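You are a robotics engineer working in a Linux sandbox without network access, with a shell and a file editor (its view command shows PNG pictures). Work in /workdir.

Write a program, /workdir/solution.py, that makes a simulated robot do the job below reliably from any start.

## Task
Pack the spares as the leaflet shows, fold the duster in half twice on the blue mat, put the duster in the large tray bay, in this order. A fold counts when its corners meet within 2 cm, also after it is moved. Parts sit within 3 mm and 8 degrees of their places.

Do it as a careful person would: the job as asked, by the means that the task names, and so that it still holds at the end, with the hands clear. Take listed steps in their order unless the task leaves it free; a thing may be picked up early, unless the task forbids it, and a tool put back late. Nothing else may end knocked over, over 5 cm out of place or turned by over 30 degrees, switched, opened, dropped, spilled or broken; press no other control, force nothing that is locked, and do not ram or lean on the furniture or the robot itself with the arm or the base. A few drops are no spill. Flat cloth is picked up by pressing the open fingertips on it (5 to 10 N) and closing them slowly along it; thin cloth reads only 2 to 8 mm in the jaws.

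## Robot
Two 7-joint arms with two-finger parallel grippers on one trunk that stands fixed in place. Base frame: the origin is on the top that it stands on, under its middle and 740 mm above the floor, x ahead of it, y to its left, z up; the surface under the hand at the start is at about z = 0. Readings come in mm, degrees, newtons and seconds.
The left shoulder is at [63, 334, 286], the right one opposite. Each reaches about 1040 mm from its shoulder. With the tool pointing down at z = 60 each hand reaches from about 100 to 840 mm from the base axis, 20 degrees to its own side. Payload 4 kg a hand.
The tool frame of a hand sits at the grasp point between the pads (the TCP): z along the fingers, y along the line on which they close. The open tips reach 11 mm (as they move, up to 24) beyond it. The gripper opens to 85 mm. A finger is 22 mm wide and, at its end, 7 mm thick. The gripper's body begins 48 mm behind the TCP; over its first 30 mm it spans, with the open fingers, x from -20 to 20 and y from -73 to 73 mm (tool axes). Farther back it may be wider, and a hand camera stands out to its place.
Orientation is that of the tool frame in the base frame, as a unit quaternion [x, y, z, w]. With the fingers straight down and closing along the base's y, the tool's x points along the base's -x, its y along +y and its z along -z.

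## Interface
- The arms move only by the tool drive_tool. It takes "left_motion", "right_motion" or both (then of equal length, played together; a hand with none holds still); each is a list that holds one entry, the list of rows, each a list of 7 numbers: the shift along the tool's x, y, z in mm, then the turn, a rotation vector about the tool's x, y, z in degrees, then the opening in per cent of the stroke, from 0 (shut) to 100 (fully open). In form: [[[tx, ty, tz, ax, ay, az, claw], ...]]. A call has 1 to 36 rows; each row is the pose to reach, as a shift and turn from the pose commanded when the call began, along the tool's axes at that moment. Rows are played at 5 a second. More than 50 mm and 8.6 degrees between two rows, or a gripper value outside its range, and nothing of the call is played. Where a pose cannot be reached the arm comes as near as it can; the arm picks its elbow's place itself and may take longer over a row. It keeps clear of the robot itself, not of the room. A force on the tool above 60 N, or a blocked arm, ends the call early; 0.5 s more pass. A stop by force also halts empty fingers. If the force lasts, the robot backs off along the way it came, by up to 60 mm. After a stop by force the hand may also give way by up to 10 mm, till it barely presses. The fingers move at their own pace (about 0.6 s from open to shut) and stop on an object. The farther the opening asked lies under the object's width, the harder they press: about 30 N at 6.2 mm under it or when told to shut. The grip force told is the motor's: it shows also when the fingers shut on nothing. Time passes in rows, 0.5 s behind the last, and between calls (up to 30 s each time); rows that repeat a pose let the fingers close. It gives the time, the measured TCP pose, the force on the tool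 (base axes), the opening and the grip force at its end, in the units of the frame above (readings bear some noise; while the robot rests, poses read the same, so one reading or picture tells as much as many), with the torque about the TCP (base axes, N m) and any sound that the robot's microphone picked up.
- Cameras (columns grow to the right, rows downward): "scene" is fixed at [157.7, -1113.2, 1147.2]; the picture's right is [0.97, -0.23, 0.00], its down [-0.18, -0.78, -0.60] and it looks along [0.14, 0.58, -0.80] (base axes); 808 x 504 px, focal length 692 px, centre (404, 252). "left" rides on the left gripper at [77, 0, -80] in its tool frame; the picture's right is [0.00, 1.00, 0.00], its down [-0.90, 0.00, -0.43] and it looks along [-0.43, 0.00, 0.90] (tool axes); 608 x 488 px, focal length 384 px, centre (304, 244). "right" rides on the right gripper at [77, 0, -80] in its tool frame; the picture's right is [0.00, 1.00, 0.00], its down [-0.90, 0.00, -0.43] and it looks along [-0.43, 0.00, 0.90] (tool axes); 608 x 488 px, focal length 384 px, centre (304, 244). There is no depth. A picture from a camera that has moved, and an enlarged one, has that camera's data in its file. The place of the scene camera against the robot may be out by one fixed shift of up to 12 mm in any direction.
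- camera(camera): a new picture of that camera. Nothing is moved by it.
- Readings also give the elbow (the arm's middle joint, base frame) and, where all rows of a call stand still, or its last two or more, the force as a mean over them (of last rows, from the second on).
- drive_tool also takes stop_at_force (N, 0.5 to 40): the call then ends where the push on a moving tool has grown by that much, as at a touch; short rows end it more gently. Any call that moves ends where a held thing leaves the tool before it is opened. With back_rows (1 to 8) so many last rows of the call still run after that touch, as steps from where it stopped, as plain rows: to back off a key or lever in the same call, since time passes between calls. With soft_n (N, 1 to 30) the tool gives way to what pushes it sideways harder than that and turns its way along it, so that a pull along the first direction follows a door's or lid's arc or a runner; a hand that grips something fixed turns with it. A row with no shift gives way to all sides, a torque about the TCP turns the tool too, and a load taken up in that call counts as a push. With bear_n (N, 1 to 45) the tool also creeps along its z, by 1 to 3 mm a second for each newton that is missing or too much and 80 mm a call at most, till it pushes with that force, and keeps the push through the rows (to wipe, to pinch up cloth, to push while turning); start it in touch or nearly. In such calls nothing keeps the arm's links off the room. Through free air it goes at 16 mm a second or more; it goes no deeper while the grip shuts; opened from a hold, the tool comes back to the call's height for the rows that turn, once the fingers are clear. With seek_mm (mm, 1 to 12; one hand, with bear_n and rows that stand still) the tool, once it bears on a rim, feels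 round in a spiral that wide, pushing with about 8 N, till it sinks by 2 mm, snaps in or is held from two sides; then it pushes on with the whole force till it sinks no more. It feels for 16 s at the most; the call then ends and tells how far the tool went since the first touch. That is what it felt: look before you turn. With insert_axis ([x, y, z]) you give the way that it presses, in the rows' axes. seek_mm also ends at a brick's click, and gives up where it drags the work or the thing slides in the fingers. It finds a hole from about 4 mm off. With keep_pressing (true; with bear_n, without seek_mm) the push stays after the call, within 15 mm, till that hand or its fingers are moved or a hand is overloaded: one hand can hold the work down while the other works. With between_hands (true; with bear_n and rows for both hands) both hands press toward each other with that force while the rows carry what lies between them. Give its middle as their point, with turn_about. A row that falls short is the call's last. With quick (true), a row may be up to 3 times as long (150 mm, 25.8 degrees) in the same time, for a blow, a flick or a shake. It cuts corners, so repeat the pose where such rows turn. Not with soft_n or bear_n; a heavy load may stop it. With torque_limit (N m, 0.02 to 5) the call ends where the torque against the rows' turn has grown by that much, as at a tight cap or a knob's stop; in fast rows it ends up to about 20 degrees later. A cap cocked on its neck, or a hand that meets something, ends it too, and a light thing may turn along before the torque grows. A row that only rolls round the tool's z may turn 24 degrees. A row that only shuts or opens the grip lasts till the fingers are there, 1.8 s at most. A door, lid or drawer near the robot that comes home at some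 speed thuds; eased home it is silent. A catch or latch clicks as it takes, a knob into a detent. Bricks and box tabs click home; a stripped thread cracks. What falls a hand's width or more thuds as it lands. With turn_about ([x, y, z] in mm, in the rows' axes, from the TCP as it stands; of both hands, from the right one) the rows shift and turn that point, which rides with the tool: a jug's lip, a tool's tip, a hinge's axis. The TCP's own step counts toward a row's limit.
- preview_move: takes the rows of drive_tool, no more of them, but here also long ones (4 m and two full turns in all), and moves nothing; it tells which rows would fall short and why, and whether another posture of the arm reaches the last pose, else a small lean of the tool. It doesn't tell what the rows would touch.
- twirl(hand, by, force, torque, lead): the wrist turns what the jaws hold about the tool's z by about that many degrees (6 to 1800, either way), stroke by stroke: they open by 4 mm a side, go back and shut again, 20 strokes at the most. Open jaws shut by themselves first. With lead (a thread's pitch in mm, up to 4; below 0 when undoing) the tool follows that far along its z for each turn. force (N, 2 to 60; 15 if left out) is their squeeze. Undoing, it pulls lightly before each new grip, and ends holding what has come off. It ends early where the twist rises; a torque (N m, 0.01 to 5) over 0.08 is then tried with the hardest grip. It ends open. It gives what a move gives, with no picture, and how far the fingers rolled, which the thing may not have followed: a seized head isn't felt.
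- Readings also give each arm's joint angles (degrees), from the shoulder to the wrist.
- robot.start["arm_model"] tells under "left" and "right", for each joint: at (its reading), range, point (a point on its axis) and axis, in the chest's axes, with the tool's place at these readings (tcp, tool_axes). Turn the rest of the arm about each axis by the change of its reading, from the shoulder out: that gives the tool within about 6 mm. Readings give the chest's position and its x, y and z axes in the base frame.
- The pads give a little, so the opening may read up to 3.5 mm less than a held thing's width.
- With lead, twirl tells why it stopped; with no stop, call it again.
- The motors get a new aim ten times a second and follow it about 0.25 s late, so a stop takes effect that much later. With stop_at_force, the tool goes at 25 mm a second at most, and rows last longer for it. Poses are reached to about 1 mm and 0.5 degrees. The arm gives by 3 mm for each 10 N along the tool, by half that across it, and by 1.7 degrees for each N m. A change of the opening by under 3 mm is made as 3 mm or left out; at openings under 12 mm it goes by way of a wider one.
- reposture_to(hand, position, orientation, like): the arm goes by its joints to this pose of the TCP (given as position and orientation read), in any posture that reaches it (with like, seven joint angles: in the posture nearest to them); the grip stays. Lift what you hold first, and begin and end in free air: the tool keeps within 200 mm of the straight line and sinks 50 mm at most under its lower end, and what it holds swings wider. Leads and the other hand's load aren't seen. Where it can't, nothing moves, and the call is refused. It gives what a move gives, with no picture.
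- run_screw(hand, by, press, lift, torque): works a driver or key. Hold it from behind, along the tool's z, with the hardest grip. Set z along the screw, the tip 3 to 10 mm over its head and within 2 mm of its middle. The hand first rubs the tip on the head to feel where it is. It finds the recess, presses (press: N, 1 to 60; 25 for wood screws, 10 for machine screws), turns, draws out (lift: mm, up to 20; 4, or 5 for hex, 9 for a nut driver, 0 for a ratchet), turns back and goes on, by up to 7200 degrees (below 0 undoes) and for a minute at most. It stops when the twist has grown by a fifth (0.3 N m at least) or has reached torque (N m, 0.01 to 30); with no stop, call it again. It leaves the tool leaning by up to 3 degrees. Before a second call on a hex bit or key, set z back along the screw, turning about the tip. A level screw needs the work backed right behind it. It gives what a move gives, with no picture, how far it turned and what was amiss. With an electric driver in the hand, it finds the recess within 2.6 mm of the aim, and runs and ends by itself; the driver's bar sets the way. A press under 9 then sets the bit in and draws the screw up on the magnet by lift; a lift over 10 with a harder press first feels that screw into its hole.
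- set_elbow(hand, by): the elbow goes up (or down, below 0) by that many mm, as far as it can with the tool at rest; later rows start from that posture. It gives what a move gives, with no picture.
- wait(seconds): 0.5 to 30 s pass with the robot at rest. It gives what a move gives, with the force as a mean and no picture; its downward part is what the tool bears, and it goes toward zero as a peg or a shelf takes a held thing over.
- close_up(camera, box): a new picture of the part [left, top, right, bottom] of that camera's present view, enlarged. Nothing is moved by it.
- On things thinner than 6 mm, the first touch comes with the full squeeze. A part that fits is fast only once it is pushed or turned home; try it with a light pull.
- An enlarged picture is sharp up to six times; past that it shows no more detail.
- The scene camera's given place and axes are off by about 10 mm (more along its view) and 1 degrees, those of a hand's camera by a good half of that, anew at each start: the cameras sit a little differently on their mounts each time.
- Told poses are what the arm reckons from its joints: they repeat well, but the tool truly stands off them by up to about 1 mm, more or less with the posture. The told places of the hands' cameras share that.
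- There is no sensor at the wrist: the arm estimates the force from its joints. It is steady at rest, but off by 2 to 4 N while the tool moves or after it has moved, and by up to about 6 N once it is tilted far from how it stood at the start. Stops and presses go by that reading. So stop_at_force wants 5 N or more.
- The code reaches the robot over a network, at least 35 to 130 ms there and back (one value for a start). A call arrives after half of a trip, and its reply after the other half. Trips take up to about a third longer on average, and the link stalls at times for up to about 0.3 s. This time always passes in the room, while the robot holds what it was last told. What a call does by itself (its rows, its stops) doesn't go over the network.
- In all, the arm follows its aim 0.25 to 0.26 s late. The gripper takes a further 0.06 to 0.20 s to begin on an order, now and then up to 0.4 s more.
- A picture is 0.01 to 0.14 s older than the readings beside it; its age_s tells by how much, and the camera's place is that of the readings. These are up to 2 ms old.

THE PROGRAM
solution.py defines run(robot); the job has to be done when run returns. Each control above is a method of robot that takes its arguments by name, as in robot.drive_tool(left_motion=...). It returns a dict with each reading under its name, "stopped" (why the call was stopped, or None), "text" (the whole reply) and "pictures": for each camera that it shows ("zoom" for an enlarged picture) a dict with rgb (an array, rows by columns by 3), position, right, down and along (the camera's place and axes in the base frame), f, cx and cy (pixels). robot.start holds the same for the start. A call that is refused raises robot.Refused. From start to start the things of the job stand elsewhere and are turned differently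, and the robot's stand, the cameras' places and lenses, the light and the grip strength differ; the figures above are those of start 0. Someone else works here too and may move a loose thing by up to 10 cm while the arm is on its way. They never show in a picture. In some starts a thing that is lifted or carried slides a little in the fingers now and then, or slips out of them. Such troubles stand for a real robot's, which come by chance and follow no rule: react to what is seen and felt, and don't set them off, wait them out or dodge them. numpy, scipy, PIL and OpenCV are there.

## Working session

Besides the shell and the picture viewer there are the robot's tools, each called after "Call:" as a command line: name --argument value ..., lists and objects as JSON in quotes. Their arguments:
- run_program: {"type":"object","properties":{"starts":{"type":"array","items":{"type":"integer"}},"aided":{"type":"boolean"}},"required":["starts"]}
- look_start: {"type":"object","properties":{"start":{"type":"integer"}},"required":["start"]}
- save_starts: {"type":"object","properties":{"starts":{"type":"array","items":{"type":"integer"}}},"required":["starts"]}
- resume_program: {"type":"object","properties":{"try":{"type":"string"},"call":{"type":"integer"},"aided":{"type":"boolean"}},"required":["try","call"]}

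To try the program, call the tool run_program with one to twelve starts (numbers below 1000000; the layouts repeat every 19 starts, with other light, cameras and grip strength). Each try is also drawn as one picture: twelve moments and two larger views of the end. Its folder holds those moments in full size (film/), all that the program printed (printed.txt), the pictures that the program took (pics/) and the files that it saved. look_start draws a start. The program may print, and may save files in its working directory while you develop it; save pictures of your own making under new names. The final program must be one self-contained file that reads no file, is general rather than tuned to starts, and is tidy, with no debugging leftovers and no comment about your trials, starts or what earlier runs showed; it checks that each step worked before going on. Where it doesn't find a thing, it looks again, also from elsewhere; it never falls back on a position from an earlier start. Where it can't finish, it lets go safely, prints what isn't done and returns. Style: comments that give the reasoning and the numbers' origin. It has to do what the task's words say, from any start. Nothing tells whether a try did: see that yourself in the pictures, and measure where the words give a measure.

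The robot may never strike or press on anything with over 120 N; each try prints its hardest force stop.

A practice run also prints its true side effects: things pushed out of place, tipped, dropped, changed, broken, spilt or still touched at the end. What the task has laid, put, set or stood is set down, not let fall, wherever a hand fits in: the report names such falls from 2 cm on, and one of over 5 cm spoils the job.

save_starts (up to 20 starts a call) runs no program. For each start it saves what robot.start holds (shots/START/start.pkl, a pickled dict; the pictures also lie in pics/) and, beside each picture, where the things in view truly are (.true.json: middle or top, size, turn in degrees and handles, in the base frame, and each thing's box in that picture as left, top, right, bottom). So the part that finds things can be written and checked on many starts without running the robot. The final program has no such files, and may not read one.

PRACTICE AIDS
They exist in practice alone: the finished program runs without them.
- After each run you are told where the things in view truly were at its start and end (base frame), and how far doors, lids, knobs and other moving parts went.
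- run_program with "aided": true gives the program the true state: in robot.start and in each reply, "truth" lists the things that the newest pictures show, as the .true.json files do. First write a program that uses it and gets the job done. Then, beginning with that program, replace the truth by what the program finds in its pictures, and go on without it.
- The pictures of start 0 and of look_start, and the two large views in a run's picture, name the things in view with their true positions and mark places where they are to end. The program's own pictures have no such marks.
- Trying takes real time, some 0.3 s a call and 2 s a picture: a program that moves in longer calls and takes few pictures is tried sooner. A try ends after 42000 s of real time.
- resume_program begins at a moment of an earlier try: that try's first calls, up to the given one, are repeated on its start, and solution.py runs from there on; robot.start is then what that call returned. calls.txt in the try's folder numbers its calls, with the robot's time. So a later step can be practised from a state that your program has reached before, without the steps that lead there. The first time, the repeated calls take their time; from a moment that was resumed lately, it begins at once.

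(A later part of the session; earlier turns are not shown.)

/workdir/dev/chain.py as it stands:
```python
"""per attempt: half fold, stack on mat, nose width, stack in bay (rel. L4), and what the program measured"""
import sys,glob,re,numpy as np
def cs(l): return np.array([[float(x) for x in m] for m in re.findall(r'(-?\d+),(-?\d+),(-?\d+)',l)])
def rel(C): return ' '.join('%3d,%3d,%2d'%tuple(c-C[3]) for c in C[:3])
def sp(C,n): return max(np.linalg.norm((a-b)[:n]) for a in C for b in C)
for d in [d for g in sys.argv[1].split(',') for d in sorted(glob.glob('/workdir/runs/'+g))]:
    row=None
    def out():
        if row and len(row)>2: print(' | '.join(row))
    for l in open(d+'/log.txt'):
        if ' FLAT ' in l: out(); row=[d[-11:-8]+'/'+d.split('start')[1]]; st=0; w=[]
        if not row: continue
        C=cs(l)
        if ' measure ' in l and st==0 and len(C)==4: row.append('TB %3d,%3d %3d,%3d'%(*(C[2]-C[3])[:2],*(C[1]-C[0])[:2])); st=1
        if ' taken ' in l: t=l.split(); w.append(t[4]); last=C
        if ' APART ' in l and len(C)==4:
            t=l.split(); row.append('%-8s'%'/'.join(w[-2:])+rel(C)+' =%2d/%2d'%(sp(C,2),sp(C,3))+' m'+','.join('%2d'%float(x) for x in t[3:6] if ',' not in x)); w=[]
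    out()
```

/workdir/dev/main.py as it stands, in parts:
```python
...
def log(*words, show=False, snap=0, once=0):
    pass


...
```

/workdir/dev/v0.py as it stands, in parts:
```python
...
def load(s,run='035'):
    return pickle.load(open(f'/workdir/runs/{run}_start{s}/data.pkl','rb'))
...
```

```bash
cd /workdir && python3 dev/chain.py '191_*,192_*,195_*' | cut -c1-200; for s in src_ctx18 src_ctx19 src_ctx20; do grep -n "take_edge(\"right\"" dev/$s/g_fold.py; done; python3 dev/f1.py '19[0125]_*' | cut -c1-160
```

```text
191/58 | TB  10,  8   3,-10 | 6.7      14,  1, 7   8,-10, 2   4,  2, 1 =14/15 m14,16,15 | 10.7/10.7 25,  1,12   9,-11, 6   1,  0, 1 =25/27 m26,27,23
191/59 | TB   2,  1   5,  8 | 2.6     -28,  5,21 -35, 12,15 -30,  5, 9 =37/39 m 7,12,13
191/60 | TB   3,  1   0,  4 | 6.8      20, -2,11  16,  2, 5   3,  0, 2 =20/22 m20,21,13 | 7.5/7.5  19, -5,11  15,  0, 6   3,  0, 2 =19/22 m17,17,-2
191/63 | TB  -2, -4  -8,  0 | 6.7       8, -6,23   8,-15,14  -2, -1,11 =17/25 m10,15,16 | 8/8      22,  4,20  11,-12,15   0,  0,11 =22/30 m18,21, 8
191/64 | TB   3,  2   5, 13 | 4.3       4, -2, 3   3,-19, 3  -2,  1, 2 =20/20 m 5, 7,10 | 4.9      16, -4,11   0,-12, 8   0,  1, 5 =17/19 m16,17,10
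191/65 | TB   5,  2  -6,  4 | 3.6      36, 15,19  22,-24, 4   3,  4, 3 =41/44 m42,41,30 | 8.7/5.9  47,  8,24  28,-22, 3   1,  2, 2 =47/53 m58,64,33
191/67 | TB  14, -1  12,-12 | 3.2      15,  5,12   1, -6, 0  10, -1, 1 =17/21 m15,17,10 | 4.8      32, 10,11  13,  0, 0  20,  3, 0 =33/35 m32,31,18
192/68 | TB  13,  3   1,  2 | 6         6, 17,13  -9, 16,-2   3, 10, 0 =18/22 m14,14,22 | 9.2      20, 19,14   0, 17,-1   2,  9, 1 =27/30 m18,21,16
192/68 | TB  11,  4   0,  4 | 6.8       4, 10,15 -13,  6, 0   6,  8, 1 =19/23 m15,18,35 | 9.6      18, 12,15   0, 10, 0  10,  9, 0 =21/26 m17,19,15
192/69 | TB   2,  9  -3, 22 | 3.6     -12,-15,14   6, -4, 5   2,  9, 4 =27/29 m30,25,20
192/72 | TB   4,  1  -4, 15 | 2.9       9,-17,22  -3,  1, 4   2, -2, 2 =21/29 m22,26,13
192/74 | TB   9,  2   0,  7 | 6         5, -3,10  28,  9, 4  -1, -1, 1 =30/30 m 7,13,20 | 7.6       9,-12, 9  27, 11, 5   1, -4, 1 =30/30 m14,17,14
192/76 | TB  -8,  0  -5, 10 | 6.5       4, -5, 5 -20,  3,12  -9,  2, 2 =25/26 m15,18,16 | 12.1     34,  3, 1  14, 11,11  10,  7, 0 =34/34 m22,27, 4
192/76 | TB -12,-13 -17,  9 | 9.5/6.8  -5, -2, 8  -5,  0, 8 -12,-14, 0 =18/18 m 3,10,21 | 10       17, 12, 2  10,  2, 8  -2, -8, 0 =27/27 m24,21,10
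192/77 | TB  -3, 15 -15, 21 | 3.6      15,-16, 7  22,  1, 3  -5, 16, 0 =37/38 m47,49,19
195/82 | TB   3, -1   2,  3 | 4.1      28,-18,43   4,-19,18   4,  1,11 =33/54 m24,27, 3 | 6.5      29,-18,42   3,-15,20   4,  1,12 =34/54 m26,28,-2
195/83 | TB  -7, 12 -12, -3 | 3.2      12, -5, 7  10, -9, 2  -3,  4, 3 =18/18 m17,19,18 | 7.2      27,  3, 5  13, -6, 2  -1,  4, 2 =28/28 m27,25,24
560:            if depth := self.take_edge("right", edge, -ahead, 135 + wrap(bearing(ahead) - 45), 4, 0, P['ease']):
560:            if depth := self.take_edge("right", edge, -ahead, 135 + wrap(bearing(ahead) - 45), 4, 0, P['ease']):
577:            if depth := self.take_edge("right", edge, -ahead, 135 + wrap(bearing(ahead) - 45), 4, 0, P['ease']):
190_start44 320 off -0.1 -4.4 ['2.0', '2.0'] rot  1.4 sides 269 258 T-B left [ 6. 16.] right [ 4. 11.] z [15.  2.  1.  4.]
190_start45 489 off -1.8  3.3 ['7.5', '7.5'] rot -1.5 sides 261 269 T-B left [-7. -6.] right [-9.  2.] z [ 4. 10.  7.  4.]
190_start46 490 off  0.3  2.2 ['4.9', '3.8'] rot -0.3 sides 273 274 T-B left [-10.  -6.] right [-9.  7.] z [5. 1. 1. 4.]
190_start47 308 off -3.8 -1.3 ['2.0', '2.0'] rot  2.9 sides 265 269 T-B left [1. 1.] right [-1.  1.] z [7. 1. 4. 4.]
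190_start49 462 off -1.0 -9.4 ['4.4', '2.1'] rot  2.3 sides 268 256 T-B left [-3.  2.] right [-15.   8.] z [11.  4.  4.  4.]
190_start50 377 off -4.2  1.2 ['3.1', '4.4'] rot -2.5 sides 268 276 T-B left [13.  5.] right [ 7. -8.] z [ 4. 10.  9.  4.]
190_start51 523 off  1.5 15.6 ['2.0', '4.8'] rot  9.9 sides 267 272 T-B left [14. -2.] right [  7. -22.] z [ 4.  4. 17.  4.]
190_start52 312 off -0.9 -2.8 ['1.9', '1.9'] rot  2.9 sides 272 275 T-B left [5. 5.] right [0. 2.] z [4. 3. 4. 4.]
190_start53 292 off  3.9  2.6 ['5.2', '4.8'] rot  1.3 sides 271 265 T-B left [14. -6.] right [12. -7.] z [4. 8. 4. 4.]
190_start55 340 off -4.7  4.3 ['2.8', '3.2'] rot -1.3 sides 257 261 T-B left [21. 32.] right [ 28. -15.] z [11.  4.  2. 22.]
191_start58 412 off -1.1 -1.4 ['2.0', '7.2'] rot -0.4 sides 270 270 T-B left [10.  8.] right [  3. -10.] z [4. 3. 1. 4.]
191_start59 314 off -3.0 -11.9 ['5.6', '8.9'] rot -3.8 sides 270 264 T-B left [-17.  -2.] right [-19.  29.] z [ 6. 11.  6. 17.]
191_start59 572 off -3.2 -8.1 ['4.0', '2.0'] rot -0.3 sides 270 261 T-B left [2. 1.] right [5. 8.] z [23.  9. 15. 19.]
191_start60 405 off -0.6 -1.0 ['4.4', '4.4'] rot  0.5 sides 273 276 T-B left [3. 1.] right [0. 4.] z [8. 2. 1. 4.]
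191_start62 339 off -2.4  2.0 ['2.0', '2.0'] rot -1.8 sides 273 269 T-B left [25.  5.] right [  8. -23.] z [ 4.  4.  6. 16.]
191_start62 413 off  4.3  7.1 ['7.5', '7.2'] rot -0.3 sides 272 270 T-B left [17. -3.] right [ 18. -24.] z [22.  8.  9. 11.]
191_start63 325 off  1.5  4.8 ['2.1', '2.1'] rot -0.1 sides 268 261 T-B left [-2. -4.] right [-8.  0.] z [ 7. 15. 15. 16.]
191_start63 656 off  7.5  1.0 ['2.1', '2.1'] rot -3.9 sides 270 259 T-B left [-11. -27.] right [-28.   9.] z [14. 19.  3.  4.]
191_start64 446 off -0.4 -3.0 ['4.9', '0.0'] rot -3.0 sides 264 274 T-B left [ 10. 230.] right [ 15. 272.] z [ 4. 12. 17.  7.]
191_start64 517 off -2.9 -3.5 ['2.0', '2.0'] rot  0.2 sides 273 257 T-B left [3. 2.] right [ 5. 13.] z [ 8.  4. 14. 11.]
191_start65 472 off -12.6 -3.3 ['4.8', '3.9'] rot -2.1 sides 253 258 T-B left [15. 16.] right [ 12. -12.] z [ 4. 18.  4.  4.]
191_start65 598 off -2.4 -0.6 ['4.8', '2.0'] rot  3.0 sides 253 272 T-B left [5. 2.] right [-6.  4.] z [14. 12.  8.  4.]
191_start67 298 off -6.7  4.7 ['2.0', '2.0'] rot -2.3 sides 256 272 T-B left [14. -1.] right [ 12. -12.] z [16.  4.  4.  4.]
191_start67 591 off  0.7  7.2 ['6.8', '8.0'] rot  0.2 sides 268 268 T-B left [-35.  34.] right [  3. -16.] z [ 4. 15. 16. 16.]
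192_start68 110 off  1.3 -2.7 ['2.0', '2.8'] rot  0.1 sides 248 265 T-B left [13.  3.] right [1. 2.] z [15. 14. 26.  7.]
192_start68 295 off  3.3  0.9 ['2.0', '3.2'] rot  3.6 sides 265 273 T-B left [11.  4.] right [0. 4.] z [12.  5. 21.  4.]
192_start69 135 off  3.2  0.5 ['7.5', '2.7'] rot  2.7 sides 273 266 T-B left [2. 9.] right [-3. 22.] z [16. 11. 15.  4.]
192_start69 306 off -0.6 -0.7 ['13.2', '12.9'] rot 12.5 sides 247 265 T-B left [-36. 241.] right [-37. 237.] z [17.  1.  4.  9.]
192_start70 110 off  1.5  1.9 ['2.4', '2.4'] rot -2.0 sides 267 269 T-B left [ 2. -1.] right [ 5. 10.] z [17. 22.  9.  8.]
192_start70 341 off -4.5 -2.1 ['2.4', '7.7'] rot -1.4 sides 249 263 T-B left [-13. -17.] right [-1. 15.] z [ 9. 21. 16. 23.]
192_start71 200 off -1.0 -0.9 ['4.8', '2.0'] rot -0.8 sides 273 250 T-B left [ 3. 15.] right [-14.  32.] z [23. 21. 16.  4.]
192_start72 134 off  1.5 -4.2 ['2.6', '3.8'] rot  0.0 sides 268 270 T-B left [4. 1.] right [-4. 15.] z [4. 1. 1. 4.]
192_start72 333 off -1.0 -1.5 ['14.7', '14.7'] rot -1.2 sides 274 259 T-B left [  1. 240.] right [ 11. 246.] z [ 4.  2.  4. 18.]
192_start74 90 off  0.7  4.2 ['12.8', '13.2'] rot -1.8 sides 256 269 T-B left [  5. 240.] right [  2. 270.] z [4. 9. 4. 4.]
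192_start74 132 off -2.1  1.0 ['1.9', '2.9'] rot  0.3 sides 271 268 T-B left [9. 2.] right [0. 7.] z [4. 4. 1. 4.]
192_start75 333 off  0.7 -0.7 ['12.8', '12.8'] rot  1.2 sides 269 272 T-B left [ -4. 234.] right [  3. 248.] z [4. 1. 2. 4.]
192_start75 367 off -0.6 -0.9 ['16.1', '16.3'] rot  0.4 sides 266 270 T-B left [ -5. 237.] right [  4. 233.] z [4. 1. 5. 4.]
192_start76 261 off -1.3 -1.6 ['2.0', '2.0'] rot -0.2 sides 272 268 T-B left [-8.  0.] right [-5. 10.] z [4. 4. 4. 4.]
192_start76 638 off -1.9 -0.9 ['2.7', '2.0'] rot  0.0 sides 263 273 T-B left [-12. -13.] right [-17.   9.] z [ 4.  1. 13.  4.]
192_start77 186 off  1.9  9.9 ['2.5', '7.6'] rot -0.2 sides 266 266 T-B left [-3. 15.] right [-15.  21.] z [ 5. 14.  4. 22.]
192_start78 190 off  0.7  4.1 ['7.6', '2.4'] rot  1.3 sides 276 258 T-B left [ 4. -1.] right [-7. -7.] z [23. 15.  4.  4.]
192_start78 368 off -0.4 -2.8 ['2.8', '2.0'] rot  0.3 sides 271 268 T-B left [-1. -2.] right [-7.  3.] z [ 4. 14. 14.  4.]
195_start70 93 off -4.5 -3.9 ['2.0', '0.0'] rot  0.0 sides 262 260 T-B left [  6. 237.] right [ 13. 225.] z [21.  4.  4.  5.]
195_start82 121 off -2.0 -0.5 ['2.0', '2.0'] rot  2.5 sides 271 274 T-B left [ 3. -1.] right [2. 3.] z [ 6.  1. 12. 14.]
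195_start83 268 off -1.8  2.2 ['2.0', '2.0'] rot  1.9 sides 271 265 T-B left [-7. 12.] right [-12.  -3.] z [2. 9. 1. 4.]
```

```bash
cd /workdir && grep -n "def even_up" -A32 dev/src_ctx15/g_fold.py | head -60; grep -l "def even_up" dev/src*/g_fold.py; for r in 143 156 158 175 177; do grep -h -E "even|pull|drawn|drew" runs/${r}_*/log.txt | head -4 | cut -c1-160; done
```

```text
dev/src_ctx9/g_fold.py
```

```bash
cd /workdir && grep -n "def even_up" -A32 dev/src_ctx9/g_fold.py | head -50; grep -n "def " dev/src_ctx11/g_fold.py | tr '\n' ' ' | cut -c1-2500; echo; grep -l -E " even| shift| gaps" runs/*/log.txt | head -40 | tr '\n' ' '
```

```text
334:    def even_up(self, quad):
335-        """Draw the top layer's corners up to the bottom layer's. Cloth can be pulled but not pushed, which is
336-        why that layer was laid short. It moves like a sheet of paper: out as the fold rolls, and round, so that
337-        for each mm to the right its left corner goes 0.65 mm out and its right corner as much in."""
338-        frame, goals = Frame(quad[0], bearing(quad[0] - quad[1])), None
339-        for _ in range(4):
340-            tops, others = zip(*(self.corner("left", quad, k) for k in (0, 1)))
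341-            goals = goals or others
342-            right, left = frame.local(np.array(goals)) - frame.local(np.array(tops))
343-            # As the inner layer of the second fold, its left end will gain some 8 mm.
344-            aside = (right[0] + left[0] + P["gain"] + 0.65 * (left[1] - right[1])) / (2 + 2 * 0.65 ** 2)
345-            ways = [np.array([aside, max((left[1] + right[1]) / 2 - side * 0.65 * aside, 0)]) for side in (1, -1)]
346-            k = int(ways[1] @ (-1, 1) > ways[0] @ (1, 1))
347-            log(" even", right, left, *ways, k, snap=1)
348-            if ways[k] @ (1 - 2 * k, 1) < 4:
349-                break
350-            self.draw(tops[k] - 13 * (frame.v + (1 - 2 * k) * frame.u), frame(*ways[k]) - frame.centre, 2)
351-
352-    # ---- folding
353-
354-    def fold_once(self, quad):
355-        """Lift it by its midline, so that both halves hang equally long, and lay them toward the near side."""
356-        left, right = (quad[1] + quad[2]) / 2, (quad[0] + quad[3]) / 2
357-        along = unit(right - left)
358-        yaw, off = 135 + wrap(bearing(along) + 45), P["bias"] * np.cross(UP, along)
359-        grips = {"left": self.reach("left", left + 35 * along + off, yaw, PINCH), "right": self.reach("right", right - 35 * along + off, yaw, PINCH)}
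360-        self.arms.go(**self.ready())
361-        if self.pinch(grips):
362-            us = self.stations(self.arms.aim, 28)
363-            self.arms.go(15.0, **self.raising(self.arms.aim, us, 166))
364-            self.track(us, [(205, 166)])
365-            self.track(us, [(190, 136), (153, 101), (115, 61), (75, 26), (35, 12)], 12.0)
366-            log("  held", self.arms.width("left"), self.arms.width("right"))
18:    def __init__(self, bench): 27:    def view_of(self, hand, place, height): 33:    def survey(self, place=None): 51:    def reach(self, hand, tips, yaw, gap=0.0, way=None): 61:    def strain(self, hand, grip): 70:    def corner_grip(self, hand, outline, corner, toward): 88:    def holding(self, *hands): 91:    def pinch(self, grips): 108:    def let_go(self, *hands, gap=36.0): 112:    def ready(self): 116:    def abreast(self, us, path): 120:    def track(self, us, path, step=20.0): 123:    def raising(self, grips, us, z): 138:    def stations(grips, beyond): 145:    def rate(self, corner): 146:        def among(places): 150:    def best_pair(self, outline): 172:    def lay_out(self, beyond, onward, stretch): 194:    def go_on_singly(self): 204:    def hang_out(self, outline, pair, grips): 217:    def drag_out(self, outline): 236:    def trail(self, hand): 263:    def view_tail(self): 266:    def lies_flat(self, outline, limit): 274:    def straighten(self, outline): 287:    def spread(self): 314:    def pressing(self, hand, place, yaw, layers, *heights, floor=MAT_TOP): 320:    def pat(self, hand, yaw, spots, layers, floor=MAT_TOP): 333:    def smooth(self, hand, pins, way, layers): 338:        def pose(pin, gap): 355:    def dress(self, quad, layers, *corners): 366:    def corner(self, hand, quad, k, floor=0.0): 375:    def draw(self, start, way, layers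): 387:    def fold_once(self, quad): 402:    def shove(self, hand, hem, inward, yaw, layers, depth): 409:        def poses(depth, wide): 444:    def unshove(self, hand, inward, depth): 450:    def fold_twice(self, outline, quad, attempt): 475:    def put_away(self, outline, quad, attempt): 488:        def over(back, z, lean=0): 499:    def view_tip(self, place, text): 504:    def lower_tip(self, tip, way, yaw): 509:        def pose(t, z): 517:    def measure(self, hand, place, height): 524:    def fold_and_stow(self): 532:    def finish(self): 540:def closing(wide): 

runs/084_start4/log.txt runs/085_start6/log.txt runs/086_start4/log.txt runs/087_start0/log.txt runs/088_start4/log.txt runs/089_start13/log.txt runs/090_start0/log.txt runs/091_start4/log.txt runs/092_start6/log.txt runs/156_start1/log.txt runs/156_start14/log.txt runs/156_start2/log.txt runs/156_start9/log.txt runs/157_start5/log.txt runs/158_start0/log.txt runs/158_start11/log.txt runs/158_start13/log.txt runs/158_start2/log.txt runs/158_start3/log.txt runs/158_start6/log.txt runs/158_start7/log.txt runs/158_start8/log.txt runs/175_start20/log.txt runs/175_start21/log.txt runs/175_start22/log.txt runs/175_start23/log.txt runs/175_start24/log.txt runs/175_start25/log.txt runs/175_start26/log.txt runs/175_start27/log.txt runs/176_start24/log.txt runs/177_start28/log.txt runs/177_start29/log.txt runs/177_start30/log.txt runs/177_start31/log.txt runs/177_start34/log.txt runs/177_start35/log.txt runs/177_start36/log.txt runs/177_start38/log.txt runs/177_start41/log.txt 
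```

```bash
cd /workdir && for d in runs/08[4-9]_* runs/09[0-2]_*; do echo "== $d"; grep -v -E "\?\?" $d/log.txt | head -14 | cut -c1-170; done 2>&1 | head -150
```

```text
== runs/084_start4
[230]  truth 173,150,4 160,156,9 -114,156,11 -105,157,4 |288 0.5
[230]  measure [291.  137.3 267.  134.8] [9.9 5.2 0.5 0.3] 7.68 True
[232]   corner 1 [-110.1  155.9] [-111.9  157.3] 
[234]   corner 0 [174.5 150. ] [175.6 154. ] 
[236]  shift 3.14 1.43 4.02 173,150,4 160,156,9 -114,156,11 -105,157,4 |288
== runs/085_start6
[196]  truth -111,142,4 -97,151,5 171,152,4 157,158,12 |282 0.5
[196]  measure [284.5 137.  277.  134.3] [ 6.8 13.4  5.9  2. ] 9.28 True
[198]   corner 1 [-111.3  141.5] [-112.7  149.8] 
[200]   corner 0 [157.  155.6] [170.7 156.9] 
[202]  shift 16.48 8.31 1.11 -111,142,4 -97,151,5 171,152,4 157,158,12 |282
[207]   corner 1 [-97.3 158.4] [-102.8  160. ] 
[209]   corner 0 [172.3 154.6] [173.8 155.1] 
[210]  shift -0.03 1.67 0.5 -95,161,5 -98,152,4 171,152,4 175,156,13 |273
== runs/086_start4
[230]  truth 173,150,4 160,156,9 -114,156,11 -105,157,4 |288 0.5
[230]  measure [291.  137.3 267.  134.8] [9.9 5.2 0.5 0.3] 7.68 True
[232]   corner 1 [-110.1  155.9] [-110.9  157.3] 
[234]   corner 0 [163. 154.] [175.6 154. ] 
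[236]  shift 15.7 1.43 0.18 173,150,4 160,156,9 -114,156,11 -105,157,4 |288
[241]   corner 1 [-92.9 174.7] [-100.7  175.2] 
[243]   corner 0 [179.7 151.6] [181. 152.] 
[244]  shift -2.52 0.38 0.4 173,150,4 178,153,10 -97,176,10 -105,157,4 |283
[246]  truth 173,150,4 178,153,10 -97,176,10 -105,157,4 |283 0.5
[246]  measure [283.8 137.1 272.  136.7] [2.7 6.7 2.4 1.6] 6.2 True
[252]   shoved 32 0.76 6.1
[254]   raised 5.3 0 
[256]   held 4.9 173,150,4 176,153,9 179,143,36 139,126,24 |48
[259]   turned 173,150,4 176,153,4 213,147,19 203,129,22 |42
== runs/087_start0
[114]  truth 177,142,5 163,150,11 -101,157,6 -99,155,4 |278 0.5
[114]  measure [277.9 139.4 274.2 134.3] [13.   5.5  1.1  1.5] 8.57 True
[116]   corner 1 [-98.5 156.8] [-101.5  158.7] 
[118]   corner 0 [162.3 157.4] [176.  159.4] 
[120]  shift 14.74 1.95 1.98 177,142,5 163,150,11 -101,157,6 -99,155,4 |278
[125]   corner 1 [-84.4 174.7] [-99.4 175.7] 
[127]   corner 0 [175.5 157.8] [187.  158.9] 
[128]  shift 0.49 1.03 1.15 177,142,4 178,149,12 -85,178,4 -99,155,4 |277
[130]  truth 177,142,4 178,149,12 -85,178,4 -99,155,4 |277 0.52
[130]  measure [288.3 141.6 272.4 136.5] [11.4 15.8  0.2  1.6] 12.48 True
[136]   shoved 32 0.86 2.8
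[138]   raised 2.8 0 
[140]   held 2.8 177,142,4 175,150,11 180,162,19 153,121,33 |51
[143]   turned 177,142,4 175,150,11 182,163,13 177,134,24 |31
== runs/088_start4
[200]  truth 180,140,4 167,154,8 -108,159,12 -94,157,4 |289 0.5
[200]  measure [291.6 138.5 270.3 132.7] [16.6  5.6  0.9  2.8] 12.79 True
[202]   corner 1 [-103.5  157.1] [-104.4  159.6] 
[204]   corner 0 [169.5 151.7] [183.6 151.5] 
[206]  shift 17.13 2.51 0.22 180,140,4 167,154,8 -108,159,12 -94,157,4 |289
[211]   corner 1 [-85.3 179.1] [-89.8 179.7] 
[213]   corner 0 [186.7 150.3] [188.5 149.4] 
[214]  shift 1.29 0.55 -0.82 180,140,4 185,151,8 -89,180,8 -95,156,4 |279
[216]  truth 180,140,4 185,151,8 -89,180,8 -95,156,4 |279 0.51
[216]  measure [280.4 143.  270.1 132.8] [1.6 4.5 1.6 2.2] 3.58 True
[223]   !! right F [-2.9  3.2 12.3]
[223]   shoved 32 0.56 8
[225]   raised 5.3 0 
[227]   held 4.9 180,140,4 185,151,7 189,142,31 151,127,21 |44
== runs/089_start13
[137]  truth 173,-47,4 161,223,1 -111,215,4 -96,-58,13 |386 1
[137]  measure [274.9 271.7 273.6 274.9] [5.6 1.1 3.8 5.1] 3.96 True
[145]   pinched ('l', 29, 7.6) ('r', 28, 4.0)
[148]   held 2.4 2.4
[153]  truth 172,143,14 150,157,6 -120,133,6 -96,160,4 |293 0.51
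[153]  measure [294.4 139.7 270.7 133.2] [15.6 25.6  0.6  1. ] 20.38 True
[165]   corner 0 [151.7 160.9] [172.5 146. ] 
[167]   corner 1 [-120.   133.6] [-94.5 161.6] 
[169]  even [ 20.7 -15.1] [25.6 27.8] [28.2  0. ] [28.2 24.7] 0 172,146,10 150,160,4 -122,133,6 -96,160,4 |294
[174]   corner 0 [177.9 159.3] [179.9 158. ] 
[176]   corner 1 [-92.2 171. ] [-92.6 170.6] 
[177]  even [ -5.5 -13.3] [-2.4 -9.4] [0.2 0. ] [0.2 0. ] 0 174,149,6 179,158,4 -94,171,6 -96,161,4 |276
[179]  truth 174,149,6 179,158,4 -94,171,6 -96,161,4 |276 0.5
[179]  measure [279.4 137.4 274.3 134.6] [4.8 5.1 4.5 0.2] 4.86 True
== runs/090_start0
[90]  truth 173,-71,4 157,193,10 -95,199,6 -98,-72,9 |380 0.97
[90]  measure [262.6 276.  272.4 273. ] [4.8 2.9 7.2 3.5] 7 True
[98]   pinched ('l', 28, 2.0) ('r', 29, 3.9)
[101]   held 2 2
[106]  truth 176,147,4 161,147,12 -101,159,7 -99,157,4 |277 0.5
[106]  measure [278.9 139.7 274.  131.9] [13.2  5.   1.4  0.9] 9.63 True
[118]   corner 0 [172.  145.5] [157.7 157.1] 
[120]   corner 1 [-101.1  157. ] [-102.7  155.7] 
[122]  even [-14.4  11.4] [-1.6 -1.3] [-6.4  9.2] [-6.4  0.9] 1 176,147,4 161,147,12 -103,158,6 -99,157,4 |280
[127]   corner 0 [156.5 159. ] [176.1 145. ] 
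[129]   corner 1 [-106.   155.3] [-107.2  154.2] 
[130]  even [ 1.3 -1.9] [3.3 0.4] [4.3 0. ] [4.3 2. ] 0 176,147,4 158,150,12 -108,157,6 -99,157,4 |284
[135]   corner 0 [172.  145.5] [157.7 159.1] 
[137]   corner 1 [-104.1  156.7] [-105.2  155.2] 
== runs/091_start4
[176]  truth 178,-56,4 166,217,3 -103,213,9 -87,-48,15 |389 0.95
[176]  measure [269.6 264.1 262.7 277.4] [1.2 1.2 4.6 4.6] 6.55 True
[184]   pinched ('l', 28, 6.1) ('r', 29, 6.8)
[187]   held 2.3 2.3
[192]  truth 177,147,4 163,154,12 -111,154,15 -97,154,4 |288 0.48
[192]  measure [290.3 139.  267.8 126.7] [13.5  9.   1.8  0.5] 13.56 True
[204]   corner 0 [167.  154.1] [179.8 144.9] 
[206]   corner 1 [-106.8  155.9] [-107.9  155.1] 
[208]  even [12.9 -8.9] [-1.1 -0.8] [8.1 0. ] [8.1 0.4] 0 177,147,4 163,156,7 -112,158,10 -99,154,4 |289
[213]   corner 0 [173.5 151. ] [179.8 144.4] 
[215]   corner 1 [-103.4  160.1] [-102.3  161. ] 
[216]  even [ 6.4 -6. ] [-4.4 -5.1] [3. 0.] [3. 0.] 0 177,147,4 170,155,9 -107,163,9 -99,154,4 |284
[218]  truth 177,147,4 170,155,9 -107,163,9 -99,154,4 |284 0.48
[218]  measure [286.  136.4 268.2 128.2] [9.4 4.9 2.  0.6] 13.47 True
== runs/092_start6
[146]  truth -111,198,3 -101,-78,5 158,-72,7 152,195,6 |381 0.95
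[146]  measure [267.6 279.2 266.6 261.6] [3.7 8.6 2.9 1.6] 6.1 True
[153]   pinched ('l', 28, 2.4) ('r', 29, 2.4)
[156]   held 2.4 2.4
[161]  truth -101,144,4 -72,157,17 165,166,4 164,142,11 |267 0.49
[161]  measure [267.6 118.5 272.8 149. ] [10.1  0.7  4.1  1.8] 10.12 True
[173]   corner 0 [161.  142.4] [162.6 166. ] 
[175]   corner 1 [-104.7  142.4] [-105.9  142.2] 
[177]  even [ 4.3 23.3] [-1.2 -0. ] [-2.2 13.1] [-2.2 10.2] 1 -105,144,4 -73,160,14 165,166,4 163,143,11 |271
[182]   corner 0 [160.6 143. ] [164.1 166.2] 
[184]   corner 1 [-106.   148.1] [-105.7  149.3] 
[185]  even [ 4.6 22.6] [-0.6 -5.9] [-3.  10.3] [-3.   6.4] 1 -106,150,4 -73,161,13 165,166,4 162,143,10 |271
[190]   corner 0 [160.2 142.8] [163.7 165.1] 
[192]   corner 1 [-106.   148.1] [-106.3  149.7] 
```

```bash
cd /workdir && for d in runs/190_start{44,45,47,49} runs/191_start{58,60,63,64,67}; do echo "== $d"; grep -E "opened|patted|touched|rolled|drew|drawn|matched|APART|landed" $d/log.txt | tail -n 9 | cut -c1-130; done
```

```text
== runs/190_start44
[354]  APART left 10.48 11.93 -107,149,14 -114,159,9 -106,158,6 -112,150,6 |13
[370]   landed 6 291,-12,15 279,-2,13 283,-4,8 276,-9,7 |16
[373]   opened 289,-12,15 278,-2,12 280,-4,8 275,-9,8 |16
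[378]   patted 288,-11,14 278,-2,12 280,-4,8 275,-9,7 |15
[386]  APART right 8.23 10.36 288,-11,14 278,-2,12 280,-4,8 275,-9,7 |15
== runs/190_start45
[471]   rolled 10.29 -97,192,7 178,189,10 179,-80,4 -88,-69,4 |388
[524]   drawn [-5.   9.7] -106,163,17 -107,156,12 -108,149,10 -97,155,8 |15
[530]  APART left 1.07 4.05 -106,163,17 -107,156,12 -108,149,10 -97,155,8 |15
[546]   landed 9.2 286,-8,10 284,-16,13 280,-23,15 275,-19,13 |17
[549]   opened 285,-8,10 282,-16,13 279,-23,15 274,-19,13 |17
[554]   patted 285,-8,10 281,-16,13 278,-22,15 274,-19,13 |17
[563]   drawn 0 [-11.3 -11.3] 274,-17,9 272,-25,12 269,-33,15 264,-29,12 |18
[572]   drawn 0 [-10.9 -12.1] 265,-28,9 262,-36,12 260,-44,14 255,-40,12 |18
[576]  APART right 16.08 14.29 265,-28,9 262,-36,12 260,-44,14 255,-40,12 |18
== runs/190_start47
[343]  APART left 2.79 5.88 -115,162,19 -119,161,16 -107,159,5 -108,156,4 |18
[359]   landed 9.4 292,6,15 259,-3,23 257,-4,7 254,-3,5 |40
[362]   opened 290,8,14 259,-4,23 257,-4,7 254,-3,5 |38
[367]   patted 291,8,14 261,-4,23 261,-3,7 255,-3,5 |39
[374]   drawn 1 [-35.5 -10. ] 291,8,14 261,-4,23 261,-3,7 255,-3,5 |39
[381]   drawn 1 [-36.  -10.9] 291,8,14 261,-4,23 261,-3,7 255,-3,5 |39
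[385]  APART right 36.77 37.55 291,8,14 261,-4,23 261,-3,7 255,-3,5 |39
== runs/190_start49
[497]   drawn [-24.3   6.8] -111,157,13 -114,162,13 -115,154,4 -100,158,4 |17
[504]   drawn [-8.8  1.3] -114,157,13 -116,161,13 -116,154,4 -100,158,4 |19
[508]  APART left 19.28 23.11 -114,157,13 -116,161,13 -116,154,4 -100,158,4 |19
[524]   landed 4.4 297,-10,26 292,-7,19 289,-14,5 307,-9,5 |23
[527]   opened 293,-8,23 290,-6,16 287,-13,5 305,-8,5 |21
[532]   patted 288,-11,23 284,-8,16 283,-15,5 300,-10,5 |22
[540]  APART right 4.9 9.48 288,-11,23 284,-8,16 283,-15,5 300,-10,5 |22
== runs/191_start58
[630]   rolled 23.79 131,174,6 -137,164,7 -103,-77,4 136,-98,4 |379
[646]   rolled 33.24 118,151,6 -149,154,7 -113,-70,4 111,-117,4 |376
[682]   rolled 12.74 144,182,4 -127,190,10 -101,-47,8 123,-93,4 |378
[688]   rolled 23.68 125,167,4 -143,180,11 -110,-48,4 108,-103,5 |378
[704]   rolled 24.88 64,112,4 -201,110,12 -172,-103,10 53,-118,9 |341
[757]   rolled 11.76 184,219,1 -78,229,3 -70,-27,4 186,-42,4 |378
[763]   rolled 23.61 177,215,1 -83,224,2 -70,-26,4 184,-43,4 |378
[784]   rolled 17.55 187,226,1 -74,234,3 -42,0,11 191,-36,4 |379
[790]   rolled 40.52 181,220,1 -79,229,2 -44,-3,8 190,-36,4 |377
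== runs/191_start60
[326]   rolled 13.15 166,203,3 161,-63,9 -87,-74,4 -109,194,4 |374
[341]   rolled 10.02 166,203,3 163,-73,7 -87,-74,4 -109,194,4 |381
[379]   rolled 9.42 157,210,1 159,-66,8 -116,-67,4 -104,206,1 |389
[439]  APART left 20.25 21.16 13.6 -91,156,17 -95,160,11 -108,158,8 -111,158,6 |23
[478]   landed 7.3 315,-10,16 313,-3,12 301,-4,9 299,-5,7 |19
[481]   opened 315,-8,18 312,-3,13 300,-3,9 298,-4,8 |20
[486]   patted 316,-8,18 312,-3,13 300,-3,9 297,-3,7 |23
[492]  APART right 17.18 17.02 -2.53 316,-8,18 312,-3,13 300,-3,9 297,-3,7 |23
== runs/191_start63
[398]   landed 6.3 312,-10,23 302,-27,20 290,-15,15 290,-15,5 |29
[401]   opened 311,-10,24 299,-27,20 288,-15,16 288,-15,5 |30
[406]   patted 310,-11,25 299,-27,20 288,-15,16 288,-15,5 |30
[412]  APART right 18.54 21.37 8.93 310,-11,25 299,-27,20 288,-15,16 288,-15,5 |30
[527]   rolled 8.9 -78,185,22 -89,-53,4 171,-76,14 169,192,2 |360
[554]   rolled 8.13 -113,178,22 -111,-64,11 147,-73,22 142,180,4 |361
[559]   rolled 11.35 -118,185,19 -111,-64,11 147,-73,22 142,180,4 |369
[588]   rolled 11.8 -111,197,20 -104,-61,14 160,-54,21 153,207,1 |371
[630]   rolled 8.08 -101,-75,4 150,-81,12 173,170,19 -92,192,3 |368
== runs/191_start64
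[388]   rolled 10.52 -99,191,10 177,184,18 165,-75,4 -82,-75,4 |375
[409]   rolled 14.89 -98,192,10 176,184,18 176,-81,4 -60,-51,4 |387
[433]   rolled 9.63 -105,203,17 160,194,12 147,-80,4 -120,-61,7 |380
[499]   rolled 9.3 174,187,4 -100,194,14 -104,-79,11 157,-70,8 |385
[551]  APART left 5.22 7.38 10.31 -103,154,12 -104,137,12 -109,157,11 -107,156,9 |21
[570]   landed 4.9 292,-1,18 277,-9,15 275,4,12 276,3,6 |20
[573]   opened 292,-1,18 277,-9,15 275,4,12 275,3,7 |20
[578]   patted 291,-1,18 275,-9,15 275,4,12 275,3,7 |20
[584]  APART right 16.91 17.46 10.07 291,-1,18 275,-9,15 275,4,12 275,3,7 |20
== runs/191_start67
[280]   rolled 10.44 168,188,4 157,-84,16 -107,-65,4 -105,191,4 |379
[332]  APART left 15.87 17.92 10.96 -89,162,20 -103,151,8 -94,156,9 -104,157,8 |22
[351]   landed 4.4 310,2,21 290,-8,10 296,-6,9 277,-9,10 |37
[354]   opened 310,2,21 290,-8,10 296,-6,9 277,-8,10 |36
[359]   patted 309,2,21 290,-8,10 297,-5,10 277,-8,10 |34
[365]  APART right 32 31.72 18.77 309,2,21 290,-8,10 297,-5,10 277,-8,10 |34
[516]   rolled 12.86 154,199,17 172,-63,4 -90,-45,4 -90,189,18 |363
[521]   rolled 12.37 154,199,17 173,-64,4 -90,-45,4 -90,189,18 |364
[548]   rolled 9.26 159,206,8 180,-66,4 -95,-52,4 -93,202,17 |383
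```

```bash
cd /workdir && cat > dev/even.py <<'EOF'
"""half folds: what was measured against what was true"""
import sys,glob,re,numpy as np,pickle
def cs(l): return np.array([[float(x) for x in m] for m in re.findall(r'(-?\d+),(-?\d+),(-?\d+)',l)])
def vs(l): return np.array([[float(x) for x in m.split()] for m in re.findall(r'\[([-\d. e+]+)\]',l[l.index(']')+1:])])
rows=[]
for d in [d for g in sys.argv[1].split(',') for d in sorted(glob.glob('/workdir/runs/'+g))]:
    L=open(d+'/log.txt').read().split('\n')
    for i,l in enumerate(L):
        if ' HALF ' in l:
            c=[x for x in L[max(i-8,0):i] if '  corner ' in x][-2:]
            m=[x for x in L[max(i-10,0):i] if ' measure ' in x][-1]
            if not any(' FLAT ' in x for x in L[max(i-16,0):i]): continue
            C=cs(c[1]); r,lf=vs(c[0]),vs(c[1])
            rows.append(dict(name=d[-11:-8]+'/'+d.split('start')[1],C=C,r=r,l=lf,len=vs(m)[0]))
pickle.dump(rows,open('/workdir/tmp/even.pkl','wb'))
f=lambda p:'%4d,%3d'%tuple(np.round(p[:2]))
for x in rows:
    C,r,l=x['C'],x['r'],x['l']
    print(x['name'],'true L',f(C[2]-C[3]),'R',f(C[1]-C[0]),'| meas L',f(l[1]-l[2]),'R',f(r[1]-r[2]),'| top err L',f(l[1]-C[2,:2]),'R',f(r[1]-C[1,:2]),'|',np.round(x['len']).astype(int))
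EOF
python3 dev/even.py '190_*,191_*,192_*,195_*,197_*'
```

```text
190/44 true L    6, 16 R    4, 11 | meas L   -1, -2 R    0, -1 | top err L    2, -2 R    0, -2 | [278 132 276 138]
190/45 true L   -7, -6 R   -9,  2 | meas L   -8, -7 R  -10,  2 | top err L    1,  0 R   -1,  0 | [287 137 272 132]
190/47 true L    1,  1 R   -1,  1 | meas L   -1,  0 R    1, -1 | top err L   -3, -3 R   -3, -2 | [278 136 277 139]
190/49 true L   -3,  2 R  -15,  8 | meas L    1,  1 R  -14,  6 | top err L   -1, -2 R    0, -4 | [279 132 274 134]
190/50 true L   13,  5 R    7, -8 | meas L   11,  4 R    7, -8 | top err L   -2, -5 R   -3, -2 | [284 134 276 131]
190/51 true L   14, -2 R    7,-22 | meas L    1,  2 R    8,-22 | top err L  -14,  1 R   -4,  0 | [282 133 274 140]
190/52 true L    5,  5 R    0,  2 | meas L    4,  3 R   -2,  1 | top err L   -3, -4 R   -4, -3 | [276 136 278 136]
190/53 true L   14, -6 R   12, -7 | meas L    5,  3 R   12, -7 | top err L   -9,  9 R   -2,  0 | [285 131 276 132]
191/58 true L   10,  8 R    3,-10 | meas L    9,  8 R    4, -9 | top err L   -1, -2 R   -1,  0 | [282 141 273 128]
191/59 true L    2,  1 R    5,  8 | meas L    3,  3 R    0, -1 | top err L    0, -3 R   -3, -5 | [270 140 278 134]
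191/60 true L    3,  1 R    0,  4 | meas L    1,  2 R   -1,  1 | top err L    0,  0 R    0,  0 | [275 134 275 138]
191/62 true L   25,  5 R    8,-23 | meas L    9,  1 R   11,-22 | top err L  -17, -3 R   -2,  1 | [283 134 280 140]
191/62 true L   17, -3 R   18,-24 | meas L   17, -4 R   18,-25 | top err L   -1, -1 R   -2,  0 | [286 135 276 133]
191/63 true L   -2, -4 R   -8,  0 | meas L   -2, -3 R  -12,  3 | top err L    1,  2 R   -4,  2 | [280 137 275 136]
191/63 true L  -11,-27 R  -28,  9 | meas L  -11,-26 R  -40, 17 | top err L    0,  1 R  -11,  6 | [285 144 274 132]
191/64 true L    3,  2 R    5, 13 | meas L    4,  2 R   -1,  1 | top err L   -1, -6 R   -1, -2 | [279 138 280 135]
191/65 true L   15, 16 R   12,-12 | meas L   19, 15 R   12,-11 | top err L    1, -3 R   -1, -2 | [275 143 280 121]
191/65 true L    5,  2 R   -6,  4 | meas L    6,  4 R   -5,  3 | top err L    2, -2 R    2, -4 | [274 134 269 138]
191/67 true L   14, -1 R   12,-12 | meas L   13, -1 R   12,-11 | top err L   -4,  0 R   -4,  1 | [286 139 275 134]
192/68 true L   13,  3 R    1,  2 | meas L    6, -8 R   -1,  0 | top err L   -5,-12 R    0, -1 | [283 137 274 124]
192/68 true L   11,  4 R    0,  4 | meas L   10,  3 R   -1,  1 | top err L    0, -3 R   -1,  0 | [275 139 277 124]
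192/69 true L    2,  9 R   -3, 22 | meas L    1,  1 R   -1,  2 | top err L    2,  0 R   -1,  2 | [273 135 268 122]
192/70 true L    2, -1 R    5, 10 | meas L    2,  0 R  -18, 18 | top err L    0, -2 R   -5,  4 | [274 136 277 134]
192/71 true L    3, 15 R  -14, 32 | meas L    1,  1 R  -16, 34 | top err L    0, -4 R    0, -1 | [271 122 273 154]
192/72 true L    4,  1 R   -4, 15 | meas L    1,  1 R    2, -1 | top err L   -5, -4 R   -2, -3 | [274 139 280 122]
192/74 true L    9,  2 R    0,  7 | meas L    6,  1 R   -2,  1 | top err L   -1,  0 R   -2,  1 | [275 140 276 130]
192/76 true L   -8,  0 R   -5, 10 | meas L    1,  1 R    0, -1 | top err L   -1, -2 R   -2, -4 | [281 138 275 137]
192/76 true L  -12,-13 R  -17,  9 | meas L  -13,-14 R  -15, 10 | top err L   -1, -3 R   -1, -3 | [286 136 276 135]
192/77 true L   -3, 15 R  -15, 21 | meas L    3,  6 R   -9, 16 | top err L    2,  1 R    7, -4 | [281 122 271 141]
195/82 true L    3, -1 R    2,  3 | meas L    1,  2 R   -2,  1 | top err L    2,  2 R    0,  0 | [278 138 276 139]
197/85 true L   -6, 13 R   -7,  2 | meas L    1,  1 R   -5,  1 | top err L    3, -3 R    4, -3 | [277 137 276 135]
197/86 true L  -13,  7 R   -9, 16 | meas L   -1, -2 R   -8, 16 | top err L    1, -5 R    0, -4 | [280 137 280 134]
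197/86 true L   11, 18 R   12, -2 | meas L   11, 18 R    1, -1 | top err L    1, -3 R    0, -4 | [287 135 276 135]
197/87 true L  -15,-14 R  -18, -1 | meas L  -16,-30 R  -17, 11 | top err L   -4,-13 R    1,  6 | [292 148 282 126]
197/87 true L   27,  1 R   18,-17 | meas L   25,  1 R   18,-19 | top err L   -4,  0 R   -3,  1 | [295 138 279 134]
197/88 true L  -13,-19 R  -17, 18 | meas L  -14,-21 R  -17, 18 | top err L    1,  0 R    0,  2 | [290 137 278 125]
197/88 true L   -5, -2 R   -7, 15 | meas L   -4, -3 R   -6, 16 | top err L    2,  0 R    1,  1 | [285 136 272 129]
197/88 true L   -7,-23 R    6, -9 | meas L   -7,-22 R    5, -9 | top err L    2,  2 R   -2,  1 | [265 152 277 122]
197/88 true L   25,  5 R   24,-36 | meas L    0,-15 R   23,-38 | top err L  -24,-21 R   -1, -2 | [297 128 277 148]
197/89 true L  -10, -2 R  -15, -7 | meas L    1,  0 R  -20,  1 | top err L    1, -2 R   -6,  5 | [278 139 278 129]
197/89 true L   -8, -1 R  -14,  7 | meas L    1,  1 R  -14,  5 | top err L    0, -1 R   -1, -2 | [283 138 273 130]
197/89 true L    8, -4 R    2,-10 | meas L    7,  0 R    2,-14 | top err L   -2,  1 R   -2, -5 | [275 137 276 135]
197/90 true L   15,  2 R   25, -8 | meas L    6, -1 R   21,-23 | top err L   -8, -5 R   -2, -2 | [288 143 257 109]
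197/90 true L   24,  5 R   13,-10 | meas L   19,  2 R   15,-13 | top err L   -3, -4 R    1, -4 | [291 136 272 135]
197/91 true L   18,  0 R   30,-10 | meas L   16, -2 R   30,-24 | top err L   -4, -1 R   -3,  2 | [287 138 277 133]
197/91 true L    7, -6 R   -1, -1 | meas L    2,  0 R   -2, -4 | top err L   -8,  7 R   -3,  0 | [274 135 276 134]
197/93 true L    8,  4 R    1, -8 | meas L    5,  2 R   -2, -5 | top err L   -4, -5 R   -5,  1 | [275 135 277 137]
197/94 true L   10, -8 R    4,  8 | meas L   -4,-26 R    0, -1 | top err L  -11,-18 R    1,  0 | [277 138 280 136]
197/94 true L   -7,-24 R   -1, -1 | meas L   -8,-25 R    1, -2 | top err L    2,  0 R    4, -1 | [274 146 275 130]
197/94 true L   10, 16 R    5,  0 | meas L    9, 14 R   -1,  1 | top err L    0, -2 R    0,  0 | [276 139 277 133]
```

```bash
cd /workdir && cat > dev/even2.py <<'EOF'
import pickle,numpy as np
rows=pickle.load(open('/workdir/tmp/even.pkl','rb'))
rng=np.random.default_rng(0)
N=rng.normal(size=(600,4,2))
def P(eL,eR):
    p=N[:,0]*(8,6)+eL/2; L=np.stack([p+N[:,1]*4-eR*(-1,1)/2,p+eR*(-1,1)/2+N[:,2]*4,eL+N[:,3]*2,0*p],1)
    return (np.linalg.norm(L[:,:,None]-L[:,None],axis=3).max((1,2))<20).mean()
def policy(r,l,g,least,hid):
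    r,l=-r,-l
    seen=[np.hypot(*e)>3.5 for e in (r,l)]
    if not any(seen): return 0,0
    if not seen[0]: r=np.array([hid*l[0],0])
    if not seen[1]: l=np.array([hid*r[0],0])
    a=g*(r[0]+l[0]+.65*(l[1]-r[1]))/2.845
    t=g*(l[1]+r[1])/2
    if t<.55*abs(a):   # best on the border of what pulling can do
        s=np.sign(a); d=np.array([s,.55-.65*s,s,.55+.65*s]); k=max(g*(d@np.r_[r,l])/(d@d),0); a,t=k*s,.55*k
    return (a,t) if np.hypot(a,t)>least else (0,0)
for g,least,hid in [(0,99,0),(1,4,0),(1,4,.7),(1,6,.7),(1,6,1),(1,8,.7),(.8,5,.7),(1.2,6,.7)]:
    ps=[];n=0
    for x in rows:
        C,r,l=x['C'],x['r'],x['l']; eL,eR=(C[2]-C[3])[:2],(C[1]-C[0])[:2]
        a,t=policy(r[1]-r[2],l[1]-l[2],g,least,hid); n+=t>0
        fL,fR=eL+(a,t+.65*a),eR+(a,t-.65*a)
        ps.append(P(fL,fR))
        if (g,least,hid)==(1,6,1) and t: print(x['name'],eL,eR,'->',np.round([a,t]),np.round(fL),np.round(fR),round(P(eL,eR),2),round(ps[-1],2))
    print(g,least,hid,n,len(rows),round(np.mean(ps),3))
EOF
python3 dev/even2.py
```

```text
0 99 0 0 50 0.422
1 4 0 31 50 0.654
1 4 0.7 34 50 0.657
1 6 0.7 29 50 0.652
190/45 [-7. -6.] [-9.  2.] -> [7. 4.] [0. 3.] [-2.  1.] 0.7 0.9
190/49 [-3.  2.] [-15.   8.] -> [9. 5.] [ 6. 12.] [-6.  7.] 0.51 0.6
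190/50 [13.  5.] [ 7. -8.] -> [-8.  4.] [5. 4.] [-1.  2.] 0.55 0.86
190/51 [14. -2.] [  7. -22.] -> [-11.  11.] [3. 2.] [-4. -4.] 0.15 0.86
190/53 [14. -6.] [12. -7.] -> [-7.  4.] [ 7. -7.] [5. 2.] 0.43 0.8
191/58 [10.  8.] [  3. -10.] -> [-7.  4.] [3. 7.] [-4. -2.] 0.57 0.84
191/62 [25.  5.] [  8. -23.] -> [-12.  10.] [13.  7.] [-4. -5.] 0.0 0.65
191/62 [17. -3.] [ 18. -24.] -> [-17.  15.] [-0.  1.] [1. 2.] 0.01 0.91
191/63 [-2. -4.] [-8.  0.] -> [5. 3.] [3. 2.] [-3. -1.] 0.82 0.89
191/63 [-11. -27.] [-28.   9.] -> [24. 13.] [13.  2.] [-4.  7.] 0.0 0.66
191/65 [15. 16.] [ 12. -12.] -> [-13.   7.] [ 2. 15.] [-1.  4.] 0.03 0.7
191/67 [14. -1.] [ 12. -12.] -> [-11.   6.] [ 3. -2.] [1. 1.] 0.34 0.9
192/68 [11.  4.] [0. 4.] -> [-6.  3.] [5. 3.] [-6. 11.] 0.77 0.68
192/70 [ 2. -1.] [ 5. 10.] -> [11.  6.] [13. 12.] [16.  9.] 0.78 0.21
192/71 [ 3. 15.] [-14.  32.] -> [10.  6.] [13. 27.] [-4. 31.] 0.0 0.0
192/76 [-12. -13.] [-17.   9.] -> [13.  7.] [1. 3.] [-4.  8.] 0.12 0.83
197/86 [11. 18.] [12. -2.] -> [-7.  4.] [ 4. 17.] [5. 6.] 0.12 0.51
197/87 [-15. -14.] [-18.  -1.] -> [20. 11.] [ 5. 10.] [ 2. -3.] 0.06 0.77
197/87 [27.  1.] [ 18. -17.] -> [-19.  10.] [ 8. -1.] [-1.  6.] 0.0 0.81
197/88 [-13. -19.] [-17.  18.] -> [17.  9.] [4. 1.] [ 0. 16.] 0.0 0.56
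197/88 [ -7. -23.] [ 6. -9.] -> [ 3. 15.] [-4. -5.] [9. 4.] 0.0 0.75
197/88 [25.  5.] [ 24. -36.] -> [-13.  27.] [12. 23.] [11. -1.] 0.0 0.0
197/89 [-10.  -2.] [-15.  -7.] -> [11.  6.] [ 1. 12.] [-4. -8.] 0.42 0.66
197/89 [-8. -1.] [-14.   7.] -> [8. 5.] [0. 9.] [-6.  6.] 0.5 0.76
197/89 [ 8. -4.] [  2. -10.] -> [-6.  7.] [ 2. -1.] [-4.  1.] 0.71 0.9
197/90 [15.  2.] [25. -8.] -> [-14.  12.] [1. 5.] [11. 14.] 0.03 0.5
197/90 [24.  5.] [ 13. -10.] -> [-14.   8.] [10.  4.] [-1.  7.] 0.0 0.76
197/91 [18.  0.] [ 30. -10.] -> [-21.  13.] [-3. -1.] [ 9. 17.] 0.0 0.42
197/94 [10. -8.] [4. 8.] -> [ 8. 13.] [18. 10.] [12. 15.] 0.67 0.06
197/94 [ -7. -24.] [-1. -1.] -> [11. 13.] [ 4. -4.] [10.  4.] 0.0 0.72
197/94 [10. 16.] [5. 0.] -> [-5.  3.] [ 5. 15.] [-0.  6.] 0.42 0.6
1 6 1 31 50 0.649
1 8 0.7 27 50 0.643
0.8 5 0.7 28 50 0.652
1.2 6 0.7 33 50 0.622
```

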